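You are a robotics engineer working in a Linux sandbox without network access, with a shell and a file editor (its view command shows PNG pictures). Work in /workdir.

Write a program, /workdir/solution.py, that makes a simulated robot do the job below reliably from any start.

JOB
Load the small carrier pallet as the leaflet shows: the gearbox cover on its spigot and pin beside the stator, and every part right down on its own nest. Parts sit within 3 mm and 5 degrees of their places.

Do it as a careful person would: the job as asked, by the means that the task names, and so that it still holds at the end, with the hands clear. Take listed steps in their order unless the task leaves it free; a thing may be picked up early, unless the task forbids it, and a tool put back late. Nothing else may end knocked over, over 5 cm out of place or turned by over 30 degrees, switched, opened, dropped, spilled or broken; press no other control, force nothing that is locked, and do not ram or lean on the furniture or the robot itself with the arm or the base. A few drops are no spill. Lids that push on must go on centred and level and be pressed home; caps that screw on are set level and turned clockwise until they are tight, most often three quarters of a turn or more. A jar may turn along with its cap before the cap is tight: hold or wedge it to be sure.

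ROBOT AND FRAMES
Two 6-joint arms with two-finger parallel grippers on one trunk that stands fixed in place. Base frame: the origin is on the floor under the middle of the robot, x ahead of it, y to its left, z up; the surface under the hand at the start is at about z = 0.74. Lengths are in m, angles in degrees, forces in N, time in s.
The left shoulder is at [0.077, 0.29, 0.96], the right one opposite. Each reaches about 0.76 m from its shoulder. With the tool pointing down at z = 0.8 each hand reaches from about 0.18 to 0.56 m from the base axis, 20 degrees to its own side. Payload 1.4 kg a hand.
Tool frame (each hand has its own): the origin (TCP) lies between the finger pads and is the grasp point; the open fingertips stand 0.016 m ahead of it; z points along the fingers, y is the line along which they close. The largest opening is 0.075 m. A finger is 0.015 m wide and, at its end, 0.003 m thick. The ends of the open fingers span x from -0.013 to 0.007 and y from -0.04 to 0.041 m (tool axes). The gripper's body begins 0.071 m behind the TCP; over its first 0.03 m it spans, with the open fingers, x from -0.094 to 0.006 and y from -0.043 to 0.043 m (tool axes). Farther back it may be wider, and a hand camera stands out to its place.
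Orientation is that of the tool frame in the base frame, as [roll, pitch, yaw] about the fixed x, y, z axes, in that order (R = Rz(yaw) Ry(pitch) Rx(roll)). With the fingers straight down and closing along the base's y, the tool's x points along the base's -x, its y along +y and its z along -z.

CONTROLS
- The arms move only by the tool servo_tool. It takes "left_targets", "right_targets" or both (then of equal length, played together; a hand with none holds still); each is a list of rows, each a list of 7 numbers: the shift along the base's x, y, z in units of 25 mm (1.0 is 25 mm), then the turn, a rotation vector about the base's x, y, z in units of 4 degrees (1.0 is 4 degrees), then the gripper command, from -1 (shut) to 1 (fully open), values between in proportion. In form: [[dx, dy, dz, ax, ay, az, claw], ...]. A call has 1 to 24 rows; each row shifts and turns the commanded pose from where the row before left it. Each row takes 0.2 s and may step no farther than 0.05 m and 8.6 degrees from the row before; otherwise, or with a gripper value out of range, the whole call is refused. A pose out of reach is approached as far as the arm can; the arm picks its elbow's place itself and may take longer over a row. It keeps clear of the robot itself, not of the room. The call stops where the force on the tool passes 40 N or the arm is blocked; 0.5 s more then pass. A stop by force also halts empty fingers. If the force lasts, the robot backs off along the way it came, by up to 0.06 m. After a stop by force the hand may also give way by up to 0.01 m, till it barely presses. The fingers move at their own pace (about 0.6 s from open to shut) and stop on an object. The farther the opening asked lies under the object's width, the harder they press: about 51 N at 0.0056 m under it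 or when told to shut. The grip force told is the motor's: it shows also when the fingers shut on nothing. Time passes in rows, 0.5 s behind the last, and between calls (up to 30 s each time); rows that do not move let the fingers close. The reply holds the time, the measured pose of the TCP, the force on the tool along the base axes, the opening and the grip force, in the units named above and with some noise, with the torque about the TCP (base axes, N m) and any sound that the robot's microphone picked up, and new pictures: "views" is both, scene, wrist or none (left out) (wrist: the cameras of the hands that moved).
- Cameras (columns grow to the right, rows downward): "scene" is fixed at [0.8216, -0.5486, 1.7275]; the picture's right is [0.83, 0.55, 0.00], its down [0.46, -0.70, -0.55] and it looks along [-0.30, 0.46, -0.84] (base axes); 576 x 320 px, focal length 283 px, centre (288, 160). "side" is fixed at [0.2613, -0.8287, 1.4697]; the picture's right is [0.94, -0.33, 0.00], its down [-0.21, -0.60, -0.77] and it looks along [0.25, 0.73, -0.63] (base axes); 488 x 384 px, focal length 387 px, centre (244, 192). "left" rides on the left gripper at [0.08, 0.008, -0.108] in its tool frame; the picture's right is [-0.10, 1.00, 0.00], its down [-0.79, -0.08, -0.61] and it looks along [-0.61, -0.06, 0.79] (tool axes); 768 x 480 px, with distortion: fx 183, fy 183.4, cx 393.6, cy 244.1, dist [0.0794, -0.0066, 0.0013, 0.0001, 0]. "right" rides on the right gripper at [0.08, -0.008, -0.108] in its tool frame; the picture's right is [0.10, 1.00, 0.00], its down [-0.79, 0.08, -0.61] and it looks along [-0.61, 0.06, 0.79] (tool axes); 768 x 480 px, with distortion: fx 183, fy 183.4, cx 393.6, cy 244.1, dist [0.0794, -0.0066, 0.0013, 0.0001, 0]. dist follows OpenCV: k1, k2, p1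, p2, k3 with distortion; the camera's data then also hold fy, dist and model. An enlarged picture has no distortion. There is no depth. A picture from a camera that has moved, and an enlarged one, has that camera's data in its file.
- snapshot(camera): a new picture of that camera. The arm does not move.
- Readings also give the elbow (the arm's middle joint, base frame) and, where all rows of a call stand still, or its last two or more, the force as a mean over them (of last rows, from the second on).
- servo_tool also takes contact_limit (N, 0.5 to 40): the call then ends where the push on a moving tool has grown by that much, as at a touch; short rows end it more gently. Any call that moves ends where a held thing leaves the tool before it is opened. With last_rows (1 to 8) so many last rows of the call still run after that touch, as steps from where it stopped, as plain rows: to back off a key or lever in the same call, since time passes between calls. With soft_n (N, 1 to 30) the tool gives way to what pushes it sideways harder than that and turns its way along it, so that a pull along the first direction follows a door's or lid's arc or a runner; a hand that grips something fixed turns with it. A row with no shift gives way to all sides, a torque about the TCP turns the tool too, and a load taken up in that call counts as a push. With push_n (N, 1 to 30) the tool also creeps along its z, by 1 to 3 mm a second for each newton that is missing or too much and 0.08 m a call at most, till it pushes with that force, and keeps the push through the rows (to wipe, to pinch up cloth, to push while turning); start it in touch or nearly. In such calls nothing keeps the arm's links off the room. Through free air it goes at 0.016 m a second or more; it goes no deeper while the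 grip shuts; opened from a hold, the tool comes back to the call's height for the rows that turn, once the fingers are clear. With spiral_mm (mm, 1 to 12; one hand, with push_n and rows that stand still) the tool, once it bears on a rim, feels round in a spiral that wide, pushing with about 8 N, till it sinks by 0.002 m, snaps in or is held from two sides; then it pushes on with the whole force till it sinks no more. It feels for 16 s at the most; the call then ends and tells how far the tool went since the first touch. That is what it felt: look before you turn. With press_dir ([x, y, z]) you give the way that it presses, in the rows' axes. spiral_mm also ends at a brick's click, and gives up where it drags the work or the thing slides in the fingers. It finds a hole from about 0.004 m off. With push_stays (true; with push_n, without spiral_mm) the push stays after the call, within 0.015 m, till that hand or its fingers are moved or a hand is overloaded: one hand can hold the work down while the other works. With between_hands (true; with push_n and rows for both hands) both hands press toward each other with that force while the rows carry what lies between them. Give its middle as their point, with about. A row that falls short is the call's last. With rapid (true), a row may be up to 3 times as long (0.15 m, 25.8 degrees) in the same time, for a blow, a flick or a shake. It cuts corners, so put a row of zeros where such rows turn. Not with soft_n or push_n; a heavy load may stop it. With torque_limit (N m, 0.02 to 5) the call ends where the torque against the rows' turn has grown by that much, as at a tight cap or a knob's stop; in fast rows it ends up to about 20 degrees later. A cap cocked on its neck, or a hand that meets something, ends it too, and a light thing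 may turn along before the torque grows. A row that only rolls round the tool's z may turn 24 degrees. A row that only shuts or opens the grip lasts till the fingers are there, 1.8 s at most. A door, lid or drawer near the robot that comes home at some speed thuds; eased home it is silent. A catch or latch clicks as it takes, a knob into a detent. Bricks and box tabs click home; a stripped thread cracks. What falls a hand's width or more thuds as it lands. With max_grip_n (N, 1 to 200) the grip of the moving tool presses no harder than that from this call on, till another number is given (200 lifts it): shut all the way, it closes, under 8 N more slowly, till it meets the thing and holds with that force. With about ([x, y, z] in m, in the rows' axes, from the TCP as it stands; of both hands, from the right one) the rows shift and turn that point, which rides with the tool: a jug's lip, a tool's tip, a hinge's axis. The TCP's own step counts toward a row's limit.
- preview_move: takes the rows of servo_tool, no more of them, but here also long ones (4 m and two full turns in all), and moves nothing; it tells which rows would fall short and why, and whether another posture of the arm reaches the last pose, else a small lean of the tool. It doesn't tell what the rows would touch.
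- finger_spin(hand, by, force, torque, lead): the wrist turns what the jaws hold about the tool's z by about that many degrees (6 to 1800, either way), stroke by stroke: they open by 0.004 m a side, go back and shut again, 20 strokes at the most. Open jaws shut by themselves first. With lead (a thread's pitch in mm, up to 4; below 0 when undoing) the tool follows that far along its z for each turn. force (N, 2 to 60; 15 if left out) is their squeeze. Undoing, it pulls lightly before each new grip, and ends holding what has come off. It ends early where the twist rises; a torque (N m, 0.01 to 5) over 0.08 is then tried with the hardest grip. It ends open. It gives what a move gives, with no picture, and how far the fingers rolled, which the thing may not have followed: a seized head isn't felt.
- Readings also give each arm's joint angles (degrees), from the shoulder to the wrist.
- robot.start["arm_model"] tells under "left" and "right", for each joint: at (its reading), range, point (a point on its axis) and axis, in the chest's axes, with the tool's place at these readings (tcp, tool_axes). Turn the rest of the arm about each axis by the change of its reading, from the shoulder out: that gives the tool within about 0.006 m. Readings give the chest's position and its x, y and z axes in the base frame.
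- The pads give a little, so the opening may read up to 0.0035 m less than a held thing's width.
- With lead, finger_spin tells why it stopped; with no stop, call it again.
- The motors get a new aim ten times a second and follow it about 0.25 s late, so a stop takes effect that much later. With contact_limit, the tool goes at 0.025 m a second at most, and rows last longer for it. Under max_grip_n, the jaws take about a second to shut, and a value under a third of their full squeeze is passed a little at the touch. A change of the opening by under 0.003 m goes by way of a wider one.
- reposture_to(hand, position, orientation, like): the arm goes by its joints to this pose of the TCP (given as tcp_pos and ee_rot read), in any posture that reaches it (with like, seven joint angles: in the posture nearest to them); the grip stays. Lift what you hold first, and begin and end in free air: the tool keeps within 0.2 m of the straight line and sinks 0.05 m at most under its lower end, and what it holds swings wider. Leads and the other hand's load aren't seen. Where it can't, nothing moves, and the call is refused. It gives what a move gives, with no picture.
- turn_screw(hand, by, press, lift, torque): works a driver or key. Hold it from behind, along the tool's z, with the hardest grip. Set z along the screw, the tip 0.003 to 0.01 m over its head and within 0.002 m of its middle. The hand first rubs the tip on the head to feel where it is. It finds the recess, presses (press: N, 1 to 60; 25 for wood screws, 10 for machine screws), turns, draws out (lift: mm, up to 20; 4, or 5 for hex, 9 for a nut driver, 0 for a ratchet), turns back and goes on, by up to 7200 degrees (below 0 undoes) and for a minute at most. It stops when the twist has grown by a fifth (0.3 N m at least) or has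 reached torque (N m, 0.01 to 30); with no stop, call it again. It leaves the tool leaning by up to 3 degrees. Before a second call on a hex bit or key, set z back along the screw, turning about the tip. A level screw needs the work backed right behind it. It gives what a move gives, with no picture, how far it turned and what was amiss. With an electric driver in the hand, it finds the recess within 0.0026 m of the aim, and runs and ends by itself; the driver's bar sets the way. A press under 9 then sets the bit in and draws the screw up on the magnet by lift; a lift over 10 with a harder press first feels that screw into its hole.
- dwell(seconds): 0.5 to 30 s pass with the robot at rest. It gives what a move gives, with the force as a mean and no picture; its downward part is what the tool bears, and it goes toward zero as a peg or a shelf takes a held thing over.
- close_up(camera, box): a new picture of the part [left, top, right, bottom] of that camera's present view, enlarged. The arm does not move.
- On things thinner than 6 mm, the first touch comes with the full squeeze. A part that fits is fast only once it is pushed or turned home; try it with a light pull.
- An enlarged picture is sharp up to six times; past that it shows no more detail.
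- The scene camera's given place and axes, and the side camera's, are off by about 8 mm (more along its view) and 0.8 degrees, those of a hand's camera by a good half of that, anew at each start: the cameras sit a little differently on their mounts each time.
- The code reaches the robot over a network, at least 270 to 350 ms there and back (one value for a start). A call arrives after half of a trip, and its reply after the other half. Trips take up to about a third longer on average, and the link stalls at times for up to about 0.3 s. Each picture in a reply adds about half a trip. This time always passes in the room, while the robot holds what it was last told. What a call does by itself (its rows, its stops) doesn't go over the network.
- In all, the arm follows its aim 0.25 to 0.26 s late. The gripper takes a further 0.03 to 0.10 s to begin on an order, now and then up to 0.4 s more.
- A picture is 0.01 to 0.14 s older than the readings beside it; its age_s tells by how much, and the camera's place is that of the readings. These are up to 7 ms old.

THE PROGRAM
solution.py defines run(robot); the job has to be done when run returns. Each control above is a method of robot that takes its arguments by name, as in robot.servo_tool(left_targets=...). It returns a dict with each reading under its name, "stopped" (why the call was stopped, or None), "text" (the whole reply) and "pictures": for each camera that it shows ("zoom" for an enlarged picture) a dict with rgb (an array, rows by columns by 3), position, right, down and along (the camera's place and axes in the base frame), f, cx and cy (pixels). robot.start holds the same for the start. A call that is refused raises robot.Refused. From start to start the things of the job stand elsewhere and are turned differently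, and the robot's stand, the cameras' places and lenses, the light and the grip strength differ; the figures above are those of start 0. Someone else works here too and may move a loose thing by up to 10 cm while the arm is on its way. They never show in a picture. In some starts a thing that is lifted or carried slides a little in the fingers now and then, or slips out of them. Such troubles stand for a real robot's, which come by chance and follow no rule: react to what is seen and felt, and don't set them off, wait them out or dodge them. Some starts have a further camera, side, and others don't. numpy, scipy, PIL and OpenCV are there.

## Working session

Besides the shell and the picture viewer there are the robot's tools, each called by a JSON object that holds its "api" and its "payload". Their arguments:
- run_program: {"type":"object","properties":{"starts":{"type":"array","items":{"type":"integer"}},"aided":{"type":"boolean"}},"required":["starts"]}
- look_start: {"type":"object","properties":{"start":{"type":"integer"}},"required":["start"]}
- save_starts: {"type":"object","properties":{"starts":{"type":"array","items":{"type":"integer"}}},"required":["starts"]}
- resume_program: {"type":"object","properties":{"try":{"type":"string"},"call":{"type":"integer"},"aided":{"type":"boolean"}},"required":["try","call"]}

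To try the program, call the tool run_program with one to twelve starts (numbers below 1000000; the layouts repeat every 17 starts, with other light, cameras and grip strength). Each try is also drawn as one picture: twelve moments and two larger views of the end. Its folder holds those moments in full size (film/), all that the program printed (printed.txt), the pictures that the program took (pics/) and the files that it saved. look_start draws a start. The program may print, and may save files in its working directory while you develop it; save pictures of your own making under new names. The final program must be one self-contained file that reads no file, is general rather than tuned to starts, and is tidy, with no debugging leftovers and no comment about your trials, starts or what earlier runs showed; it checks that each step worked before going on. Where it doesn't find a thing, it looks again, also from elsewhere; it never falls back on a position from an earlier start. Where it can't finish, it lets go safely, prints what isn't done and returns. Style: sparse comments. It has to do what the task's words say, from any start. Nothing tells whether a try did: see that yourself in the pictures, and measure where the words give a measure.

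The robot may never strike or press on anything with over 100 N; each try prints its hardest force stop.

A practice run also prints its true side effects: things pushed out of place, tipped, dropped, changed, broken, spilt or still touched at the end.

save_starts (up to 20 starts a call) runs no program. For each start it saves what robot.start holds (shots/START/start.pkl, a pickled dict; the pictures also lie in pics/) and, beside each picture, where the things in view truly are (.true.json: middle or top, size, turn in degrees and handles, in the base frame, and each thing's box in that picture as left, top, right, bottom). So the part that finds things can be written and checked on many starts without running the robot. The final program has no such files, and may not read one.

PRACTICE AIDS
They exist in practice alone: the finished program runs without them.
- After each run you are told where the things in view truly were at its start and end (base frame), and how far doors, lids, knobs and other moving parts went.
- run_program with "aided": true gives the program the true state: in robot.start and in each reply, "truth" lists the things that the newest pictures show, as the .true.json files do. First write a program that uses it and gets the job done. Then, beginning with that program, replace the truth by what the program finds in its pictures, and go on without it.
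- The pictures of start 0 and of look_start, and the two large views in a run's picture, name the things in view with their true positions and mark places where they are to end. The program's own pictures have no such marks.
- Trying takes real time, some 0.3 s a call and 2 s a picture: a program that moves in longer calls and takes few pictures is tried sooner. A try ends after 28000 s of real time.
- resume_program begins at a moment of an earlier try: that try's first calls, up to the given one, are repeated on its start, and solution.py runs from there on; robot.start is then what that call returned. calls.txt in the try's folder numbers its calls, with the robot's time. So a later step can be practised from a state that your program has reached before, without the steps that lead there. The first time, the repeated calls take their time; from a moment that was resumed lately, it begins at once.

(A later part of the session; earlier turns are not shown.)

```bash
cd /workdir && cat src/g_plan.py src/h_job.py t/e3.py t/rec.py t/mk.sh
```

```text
# ----------------------------------------------------------------- planning

PINCH = np.array([0, 0, 10]) * MM
TILTS, TURNS = np.arange(-45, 70, 5) * DEG, np.arange(0, 360, 5) * DEG
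GAPE = 18 * MM
REGRASP = 5
TABLE_HALF = np.array([0.35, 0.61])
Move = namedtuple("Move", "cost arm grasp width target")


def hand_spheres(width):
    finger = np.array([(7, 1.5, 15.5), (-8, 2, 15), (8, 4, 0), (8, 6.4, -14), (8, 13, -31), (8, 21, -50), (8, 0, -23),
                       (8, 0, -45), (-21, 2, 0), (-34, 2, -16), (-48, 2, -32), (-66, 2, -52), (-14, 10, -30), (-25, 16, -50)])
    fingers = [(x, side * (y + width / 2 / MM), z, 0) for side in (-1, 1) for x, y, z in finger]
    body = [(x, y, -79, 12) for x in (-86, -58, -30, -2) for y in (-36, -12, 12, 36)] + [(-2, y, -97, 12) for y in (-30, 0, 30)]
    rest = [(-44, 0, -130, 38), (-44, 0, -170, 38), (15, 0, -140, 14), (40, 0, -135, 12), (65, 0, -128, 12), (88, 0, -118, 21)]
    return np.array(fingers + body + rest) * MM


def clearance(poses, spheres, obstacles, floor=TABLE):
    """How far spheres carried at each of these poses stay from the obstacles and the table."""
    points = np.einsum("nij,mj->nmi", poses[:, :3, :3], spheres[:, :3]) + poses[:, None, :3, 3]
    gaps = np.minimum(points[..., 2] - floor + 0.01 * (spheres[:, 3] == 0), 0.1)
    for shape, T in obstacles:
        local = apply(inv(T), points)
        near = ((local > shape.points.min(0) - [0.06, 0.06, 0.3]) & (local < shape.points.max(0) + 0.06)).all(-1)
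        gaps[near] = np.minimum(gaps[near], shape.distance(local[near]))
    return (gaps - spheres[:, 3]).min(1)


def grasp_pose(part, grip, tilt):
    """The tool's pose in the part's frame."""
    offset, lowest, _ = grip
    ahead = 0
    if offset:
        depth = part.height - lowest - 0.007 * np.clip((tilt / DEG - 40) / 15, 0, 1)
        lowest, ahead = part.height - depth, 0.5 * depth * np.tan(tilt) - 0.006 * np.sin(tilt)
    z = lowest + 0.007 * abs(np.sin(tilt)) + 0.006 * np.cos(tilt)
    return pose(tool_axes(0, tilt), [ahead, offset, z]) @ pose(p=-PINCH)


class Grasps:
    """All ways to hold a part, by grip, tilt and turn."""

    def __init__(self, part):
        turns = np.array([pose(rz(a)) for a in TURNS])
        self.part = part
        self.poses = np.array([[turns @ grasp_pose(part, grip, tilt) for tilt in TILTS] for grip in part.grips])
        hand = hand_spheres(0)
        gap = clearance(pose(p=2 * UP) @ self.poses.reshape(-1, 4, 4), hand[hand[:, 3] > 0], [(part.shape, pose(p=2 * UP))])
        self.allowed = gap.reshape(self.poses.shape[:3]) > 0.003
        self.allowed[:, TILTS < -25 * DEG] &= bool(part.stem)

    def costs(self, arm, T, obstacles):
        """How awkward each grasp is with the part at T; infinite where it is impossible."""
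        tools = T @ self.poses
        typical = np.array([0, 55, 55, 50, 0, 0]) * DEG
        q = inverse(arm.side, inv(arm.base(arm.x)) @ tools) - arm.bends(typical, arm.x)
        room = np.minimum(q - Q_MIN, Q_MAX - q) / DEG
        cost = ((np.array([8, 8, 18, 8, 8, 8]) / np.maximum(room, 1)) ** 2).sum(-1)
        cost += (q[..., 5] / 3) ** 2 + (q[..., 4] / 1.2) ** 2 + (TILTS[:, None] / np.where(TILTS < 0, 0.4, 0.7)[:, None]) ** 2
        cost[(room.min(-1) < 4) | ~self.allowed] = np.inf
        for k, (offset, _, width) in enumerate(self.part.grips):
            fine = np.isfinite(cost[k])
            gap = clearance(tools[k][fine], hand_spheres(min(width + GAPE, WIDEST)), obstacles)
            cost[k][fine] += np.where(gap > 0.002, (0.012 / np.maximum(gap, 0.002)) ** 2, np.inf) + (0 if offset else k)
        return cost


def best_of(costs):
    index = np.unravel_index(costs.argmin(), costs.shape)
    return costs[index], index


def any_turn(costs):
    """The costs with the part turned by each of TURNS, along a new first axis."""
    return np.array([np.roll(costs, -k, -1) for k in range(len(TURNS))])


# ------------------------------------------------------------------ the job

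class Job:
    def __init__(self, robot):
        self.robot = robot
        self.arms = [Arm(robot, side) for side in ("left", "right")]
        self.parts = kit()
        self.pallet, self.leaflet = Thing("pallet", pallet_shape()), Thing("leaflet", leaflet_shape())
        self.rack = Thing("rack", rack_shape(), period=180)
        self.working = self.held = self.hold = None

    def scenery(self, *without):
        things = [self.pallet, self.leaflet, self.rack, *self.parts]
        return [(t.shape, t.T) for t in things if t.T is not None and t not in (self.held, *without)]

    # Getting about.

    def park(self, arm):
        rest = np.array([55 if arm.side == "left" else -55, -5, 90, 80, 0, 0]) * DEG
        self.travel(arm, rest)

    def use(self, arm):
        if self.working not in (arm, None):
            self.park(self.working)
        self.working = arm

    def travel(self, arm, goal):
        """Takes the lowest way to a posture that keeps clear of everything."""
        def via(q, height, inward):
            T = arm.tool(q)
            return arm.posture(shifted(T, UP * max(TABLE + height - T[2, 3], 0) - heading(q[0]) * inward))

        spheres = hand_spheres(arm.width)
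        if self.held:
            skin = apply(self.hold, self.held.shape.skin())
            spheres = np.vstack([spheres, np.c_[skin, np.full(len(skin), MM)]])
        ways = []
        for height in 0, 0.1, 0.13, 0.16, 0.2, 0.26:
            first, last = via(arm.q, height, 0), via(goal, height, 0)
            for inward in 0, 0.06, 0.14:
                corners = [first, via(first, 0, inward), via(last, 0, inward), last] if inward else [first, last]
                corners = np.array([arm.q, *corners, goal])
                corners = corners[np.r_[True, norm(np.diff(corners, axis=0))[1:] > 0.01, True]]
                path = np.vstack([np.linspace(a, b, int(abs(b - a).max() / 0.04) + 2)[1:] for a, b in zip(corners, corners[1:])])
                base, bends = arm.base(arm.x), arm.bends(goal, arm.x)
                gaps = clearance(np.array([base @ forward(arm.side, q + bends) for q in path]), spheres, self.scenery())
                ways.append(((np.maximum(0.03 - gaps, 0) ** 3).sum() / 0.01 ** 3 + 20 * (height + inward), gaps.min(), corners[1:]))
        _, gap, corners = min(ways, key=lambda way: way[0])
        if gap < 0.01: print("  travel gap %.0f" % (gap / MM), len(corners))  # DEV
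        arm.glide(corners, 0.02 if self.held else 0.03)

    def overlook(self, point, arm=None, distance=0.36, swing=0, slant=10):
        """Aims a camera at a point, from as near the given slant as the reach allows."""
        arm = arm or min(self.arms, key=lambda a: norm(point - shoulder(a.side)) - 0.05 * (a is self.working))
        self.use(arm)
        outward = bearing_of(point - shoulder(arm.side))
        yaw = outward + swing * DEG
        for angle in np.array(sorted(range(-25, 65, 5), key=lambda a: abs(a - slant))) * DEG:
            eye, R = point + distance * (UP * np.cos(angle) - heading(yaw) * np.sin(angle)), tool_axes(yaw, angle - 8 * DEG)
            T = pose(R, eye - R @ arm.given_mount[:3, 3])
            q = arm.solve(T)
            if (q > Q_MIN + np.array([8, 8, 25, 8, 8, 8]) * DEG).all() and (q < Q_MAX - 4 * DEG).all() and T[2, 3] > TABLE + 0.13:
                arm.opening = 4 * MM
                self.travel(arm, q)
                return arm
        return self.overlook(point + 0.3 * (shoulder(arm.side) + 0.45 * heading(outward) - point) * [1, 1, 0], arm)

    # Finding things.

    def look(self, arm, points=None, margin=0.015):
        view = arm.look(points, margin)
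        view.others = [(shape, T) for shape, T in self.scenery(self.leaflet)]
        if self.held:
            view.others.append((self.held.shape, arm.tool() @ self.hold))
        view.names = [(t.name, T) for t in [self.pallet, self.rack, *self.parts] for s, T in view.others if s is t.shape]  # DEV
        return view

    def calibrate(self, arm):
        view = self.look(arm, apply(self.pallet.T, self.pallet.shape.points[::20]), 0.02)
        fit = arm.learn(view, self.pallet.shape, self.pallet.T, spread(0.01, 0.01))
        show("pallet", view, self.pallet, fit, self.pallet.T)  # DEV
        return fit.match > 0.45

    def find_pallet(self):
        pictures = [(p, camera_pose(p)) for p in self.robot.start["pictures"].values()]
        for arm in self.arms:
            for swing in 0, 20, -20, 40, -40:
                rough = rails_pose(pictures) if self.pallet.T is None else self.pallet.T
                self.overlook(rough[:3, 3], arm, 0.4, swing)
                view = arm.look(apply(rough, self.pallet.shape.points[::20]), 0.05)
                pictures.append((view.picture, view.T))
                doubt = spread((20, 20, 0.01), (0.01, 0.01, 4)) if self.pallet.T is None else spread(0.01, 0.01)
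                fit = arm.learn(view, self.pallet.shape, rough, doubt, least=0.5)
                show("pallet", view, self.pallet, fit, rough)  # DEV
                if fit.match > 0.5:
                    break
            else:
                raise Hitch("the pallet was not found")
            if self.pallet.T is None:
                self.pallet.T = levelled(fit.T)
                self.leaflet.T = self.pallet.T @ pose(p=[0.18, 0, 0])
                arm.learn(view, self.pallet.shape, self.pallet.T, spread(0.01, 0.01))
            for distance, swing, slant in (0.45, 35, 50), (0.27, 0, 30), (0.45, -35, 50):
                self.overlook(self.pallet.T[:3, 3], arm, distance, swing, slant)
                self.calibrate(arm)

    def seek(self, arm, view, thing, places):
        """Looks for a thing in a wide picture and makes sure of it in a close one."""
        for lying in (False, True) if getattr(thing, "stem", 0) else (False,):
            stances = thing.stances(lying)
            step = 2 if len(stances) > 1 else 1
            view.others = self.scenery()
            fit = detect(view, thing, places[::step, ::step].reshape(-1, 3), stances)
            if fit.match > 0.4:
                close = self.look(arm, apply(fit.T, thing.shape.points[::5]), 0.02)
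                fine = close.search(thing.shape, fit.T, spread(3, 4 if lying else (1, 1, 3)))
                show("seek %.2f" % fit.match, close, thing, fine, fit.T)  # DEV
                if fine.match > 0.5 and looks_right(close, thing, fine.T):
                    thing.T = fine.T if lying else levelled(fine.T)
                    return

    def survey(self):
        places = apply(self.pallet.T, grid(-0.42, 0.36, -0.66, 0.66, 0.0018))
        for spot in (0.1, -0.4), (-0.18, -0.42), (-0.24, -0.1), (-0.18, 0.38), (0.1, 0.38):
            point = apply(self.pallet.T, [*spot, 0])
            arm = self.overlook(point)
            self.calibrate(arm)
            view = self.look(arm)
            self.robot.extra("survey", view)  # DEV
            for thing in sorted([self.rack, *self.parts], key=lambda t: -t.core - (t is self.rack)):
                if thing.T is None:
                    self.seek(arm, view, thing, places)

    # Moving parts.

    def plan(self, part):
        """The next move of a part: onto its nest if one grasp serves, else to a place for a new grasp."""
        grasps, obstacles, nest = Grasps(part), self.scenery(part), self.pallet.T @ part.nest
        here = {arm: grasps.costs(arm, part.T, obstacles) for arm in self.arms}
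        there = {arm: grasps.costs(arm, nest, obstacles) for arm in self.arms}
        moves = []

        def consider(arm, costs, target):
            cost, (turn, *index) = best_of(here[arm] + costs)
            moves.append(Move(cost, arm, grasps.poses[tuple(index)], part.grips[index[0], 2], target @ pose(rz(TURNS[turn]))))

        for arm in self.arms:
            consider(arm, there[arm][None] if part.period else any_turn(there[arm]), nest)
        ideal = min(c.min() for c in here.values()) + min(c.min() for c in there.values())
        if min(move.cost for move in moves) > ideal + REGRASP:
            skin = part.shape.skin()
            for spot in grid(-0.28, 0.11, -0.54, 0.55, 0.06).reshape(-1, 3):
                T = self.pallet.T @ pose(p=spot)
                turned = np.array([T @ pose(rz(a)) for a in TURNS])
                gaps = clearance(turned, np.c_[skin, 0 * skin[:, 0]], obstacles, floor=0)
                gaps[[(abs(apply(inv(self.pallet.T) @ S, skin)[:, :2]) > TABLE_HALF).any() for S in turned]] = 0
                if gaps.max() < 0.015:
                    continue
                at = {arm: any_turn(grasps.costs(arm, T, obstacles)) for arm in self.arms}
                onward = np.min([(at[arm] + (there[arm] if part.period else there[arm].min(-1, keepdims=True))).min((1, 2, 3))
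                                 for arm in self.arms], 0)
                onward = np.minimum(onward, onward.min() + 2 * REGRASP) + REGRASP
                onward += np.where(gaps > 0.015, (0.025 / np.maximum(gaps, MM)) ** 2, np.inf)
                for arm in self.arms:
                    consider(arm, at[arm] + onward[:, None, None, None], T)
        move = min(moves, key=lambda move: move.cost)
        print("plan", part.name, move.arm.side, "%.1f/%.1f" % (move.cost, ideal), "tilt %.0f" % (180 - tilt_of(move.grasp) / DEG), "w", move.width, apply(inv(self.pallet.T), move.target[:3, 3]) / MM, *[move.arm.solve(T @ move.grasp) // DEG for T in (part.T, move.target)])  # DEV
        if not np.isfinite(move.cost):
            raise Hitch("no grasp reaches it")
        return move

    def sight(self, arm, part):
        """Measures a part again where it was last seen."""
        view = self.look(arm, apply(part.T, part.shape.points[::5]))
        fit = view.search(part.shape, part.T, spread(4, (1.5, 1.5, 3)))
        show("sight", view, part, fit, part.T)  # DEV
        if fit.match < 0.4:
            raise Hitch("it is not where it was")
        part.T = levelled(fit.T, fit.T[2, 3]) if tilt_of(part.T) < DEG else fit.T

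    def inspect(self, arm):
        """Measures how the held part lies in the fingers."""
        part, T = self.held, arm.tool() @ self.hold
        view = self.look(arm, apply(T, part.shape.points[::5]), 0.008)
        T = arm.tool() @ self.hold
        fit = view.search(part.shape, T, carried(spread(2, 3), T[:3, 3] - apply(arm.tool(), PINCH)))
        show("held w%.1f" % (arm.width / MM), view, part, fit, T)  # DEV
        if fit.match < 0.35:
            raise Hitch("it does not show in the fingers")
        self.hold = inv(arm.tool()) @ fit.T

    def pick(self, part, move):
        arm = move.arm
        self.use(arm)
        arm.opening = min(move.width + GAPE, WIDEST)
        rise = apply(part.T, part.shape.points)[:, 2].max() - apply(part.T @ move.grasp, PINCH)[2] + 0.02
        self.travel(arm, arm.posture(shifted(part.T @ move.grasp, UP * (rise + 0.035))))
        self.calibrate(arm)
        self.sight(arm, part)
        T = part.T @ move.grasp
        arm.slide(shifted(T, UP * rise))
        arm.settle(shifted(T, UP * rise), PINCH, (2, 2, 5, 1.5, 1.5, 1.5))
        self.sight(arm, part)
        T = part.T @ move.grasp
        arm.slide(shifted(T, UP * 0.003), 0.005)
        print("  slid", difference(T, arm.tool()) / _U)  # DEV
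        arm.settle(T, PINCH, (1.2, 1.2, 1.2, 1, 1, 1))
        arm.grip(0)
        print("  shut", difference(T, arm.tool()) / _U, arm.width / MM)  # DEV
        self.held, self.hold = part, inv(arm.tool()) @ part.T
        arm.load = (part.weight, apply(self.hold, part.middle))
        T = shifted(arm.tool(), UP * 0.03)
        arm.slide(T, 0.005)
        print("  lifted", difference(T, arm.tool()) / _U, (arm.aim - arm.q) / DEG, arm.torques(arm.q) / STIFFNESS / DEG)  # DEV
        self.inspect(arm)

    def put(self, part, move):
        arm = move.arm
        entry = part.entry if move.target[2, 3] > TABLE + 0.005 else 0

        def over(height):
            return shifted(move.target, UP * height) @ inv(self.hold)

        self.travel(arm, arm.posture(over(entry + 0.03)))
        self.calibrate(arm)
        self.inspect(arm)
        arm.slide(over(entry + 0.01), 0.005)
        arm.settle(over(entry + 0.006), self.hold[:3, 3], (1.5, 1.5, 3, 1, 1, 1))
        self.calibrate(arm)
        self.inspect(arm)
        arm.settle(over(entry + 0.003), self.hold[:3, 3], (0.5, 0.5, 1.5, 0.7, 0.7, 0.4 if part.period else 2))
        kicks = arm.kicks.copy()
        for height in np.arange(entry, -0.006, -0.003):
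            arm.settle(over(height), self.hold[:3, 3], (1, 1, 1, 1, 1, 1), tries=2)
            print("   down %.0f" % (height / MM), difference(arm.tool() @ self.hold, move.target) / _U)  # DEV
        arm.kicks = kicks
        self.calibrate(arm)
        self.inspect(arm)
        print("  seated", difference(arm.tool() @ self.hold, move.target) / _U)  # DEV
        self.release(arm, 0.012)
        self.calibrate(arm)
        part.T = move.target
        self.sight(arm, part)

    def release(self, arm, gape):
        part = self.held
        part.T, self.held, arm.load = arm.tool() @ self.hold, None, (0.0, np.zeros(3))
        arm.play([arm.q])
        arm.grip(min(arm.width + gape, WIDEST))
        rise = apply(part.T, part.shape.points)[:, 2].max() - apply(arm.tool(), PINCH)[2] + 0.04
        arm.slide(shifted(arm.tool(), UP * rise), 0.006)

    def prepare(self):
        for arm in self.arms:
            self.park(arm)
            arm.learn_fingers()
        self.find_pallet()
        self.survey()

def run(robot):
    job=Job(robot);job.prepare()
    for p in job.parts:
        try:
            for i in range(2):
                if p.T is None: break
                m=job.plan(p);job.pick(p,m);job.put(p,m)
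                if m.target[2,3]>TABLE+.005: break
        except Hitch as h:
            print('HITCH',p.name,h)
            if job.held: job.release(job.working,.02)
    job.park(job.working)

import pickle as _pk, time as _time
class Rec:
    def __init__(s, robot):
        s.r = robot; s.log = []; s.start = robot.start; s.Refused = robot.Refused; s.note = None; s.shown = []; s.extras = []; s.truth = {}
        s.add('start', {}, robot.start)
    def add(s, name, k, r):
        d = {a: b for a, b in r.items() if a != 'pictures'}
        for t in r.get('truth') or []: s.truth[t['name']] = t
        for p in r.get('pictures', {}).values(): p['call'] = len(s.log)
        d['pictures'] = {c: dict({a: b for a, b in p.items() if a != 'rgb'}, jpg=cv2.imencode('.jpg', np.ascontiguousarray(p['rgb'][..., ::-1]), [1, 95, cv2.IMWRITE_JPEG_SAMPLING_FACTOR, cv2.IMWRITE_JPEG_SAMPLING_FACTOR_444])[1].tobytes()) for c, p in r.get('pictures', {}).items()}
        s.log.append((name, k, d, s.note))
    def __getattr__(s, name):
        def f(**k):
            r = getattr(s.r, name)(**k); s.add(name, k, r); return r
        return f
    def extra(s, tag, view, **k):
        s.extras.append(dict(k, tag=tag, call=view.picture['call'], C=view.T.copy(), q=view.q, others=getattr(view,"names",[]), free=cv2.imencode('.png', view.free.astype('u1'))[1].tobytes()))
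    def save(s):
        _pk.dump(s.log, open('log.pkl', 'wb')); _pk.dump(s.extras, open('extras.pkl', 'wb'))
_U = np.repeat([MM, DEG], 3)
def show(tag, view, thing, fit, prior):
    _rec.extra(tag, view, name=thing.name, T=fit.T, prior=prior, match=fit.match, count=fit.count, cov=fit.cov)
    t = [t for n, t in _rec.truth.items() if all(w in n.split() for w in thing.name.split()) and 'leaflet' not in n and thing.name != 'pallet']
    print('  #%d %s %s m%.2f n%d' % (view.picture['call'], tag, thing.name if tag != thing.name else '', fit.match, fit.count), difference(fit.T, prior) / _U,
          *(['truth', np.array(t[0]['centre'][:2]) * 1000, round((t[0]['foot_top_z'][0] - TABLE) * 1000), t[0]['yaw'], t[0]['tilt']] if t else []))
_run = run
def run(robot):
    global _rec
    np.set_printoptions(precision=1, suppress=True, linewidth=170)
    _rec = Rec(robot)
    import io, contextlib, traceback, re
    buf = io.StringIO(); t0 = _time.process_time()
    try:
        with contextlib.redirect_stdout(buf):
            _run(_rec)
    except Exception:
        buf.write(traceback.format_exc()); raise
    finally:
        _rec.save()
        open('out.txt', 'w').write(re.sub(r'(?<=\S) +', ' ', buf.getvalue()).replace('[ ', '[') + 'cpu %.0f\n' % (_time.process_time() - t0))
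        print(buf.getvalue()[-80:])
cd /workdir; cat src/*.py "$@" t/rec.py > solution.py; python3 -c "import ast;ast.parse(open('solution.py').read())"
```

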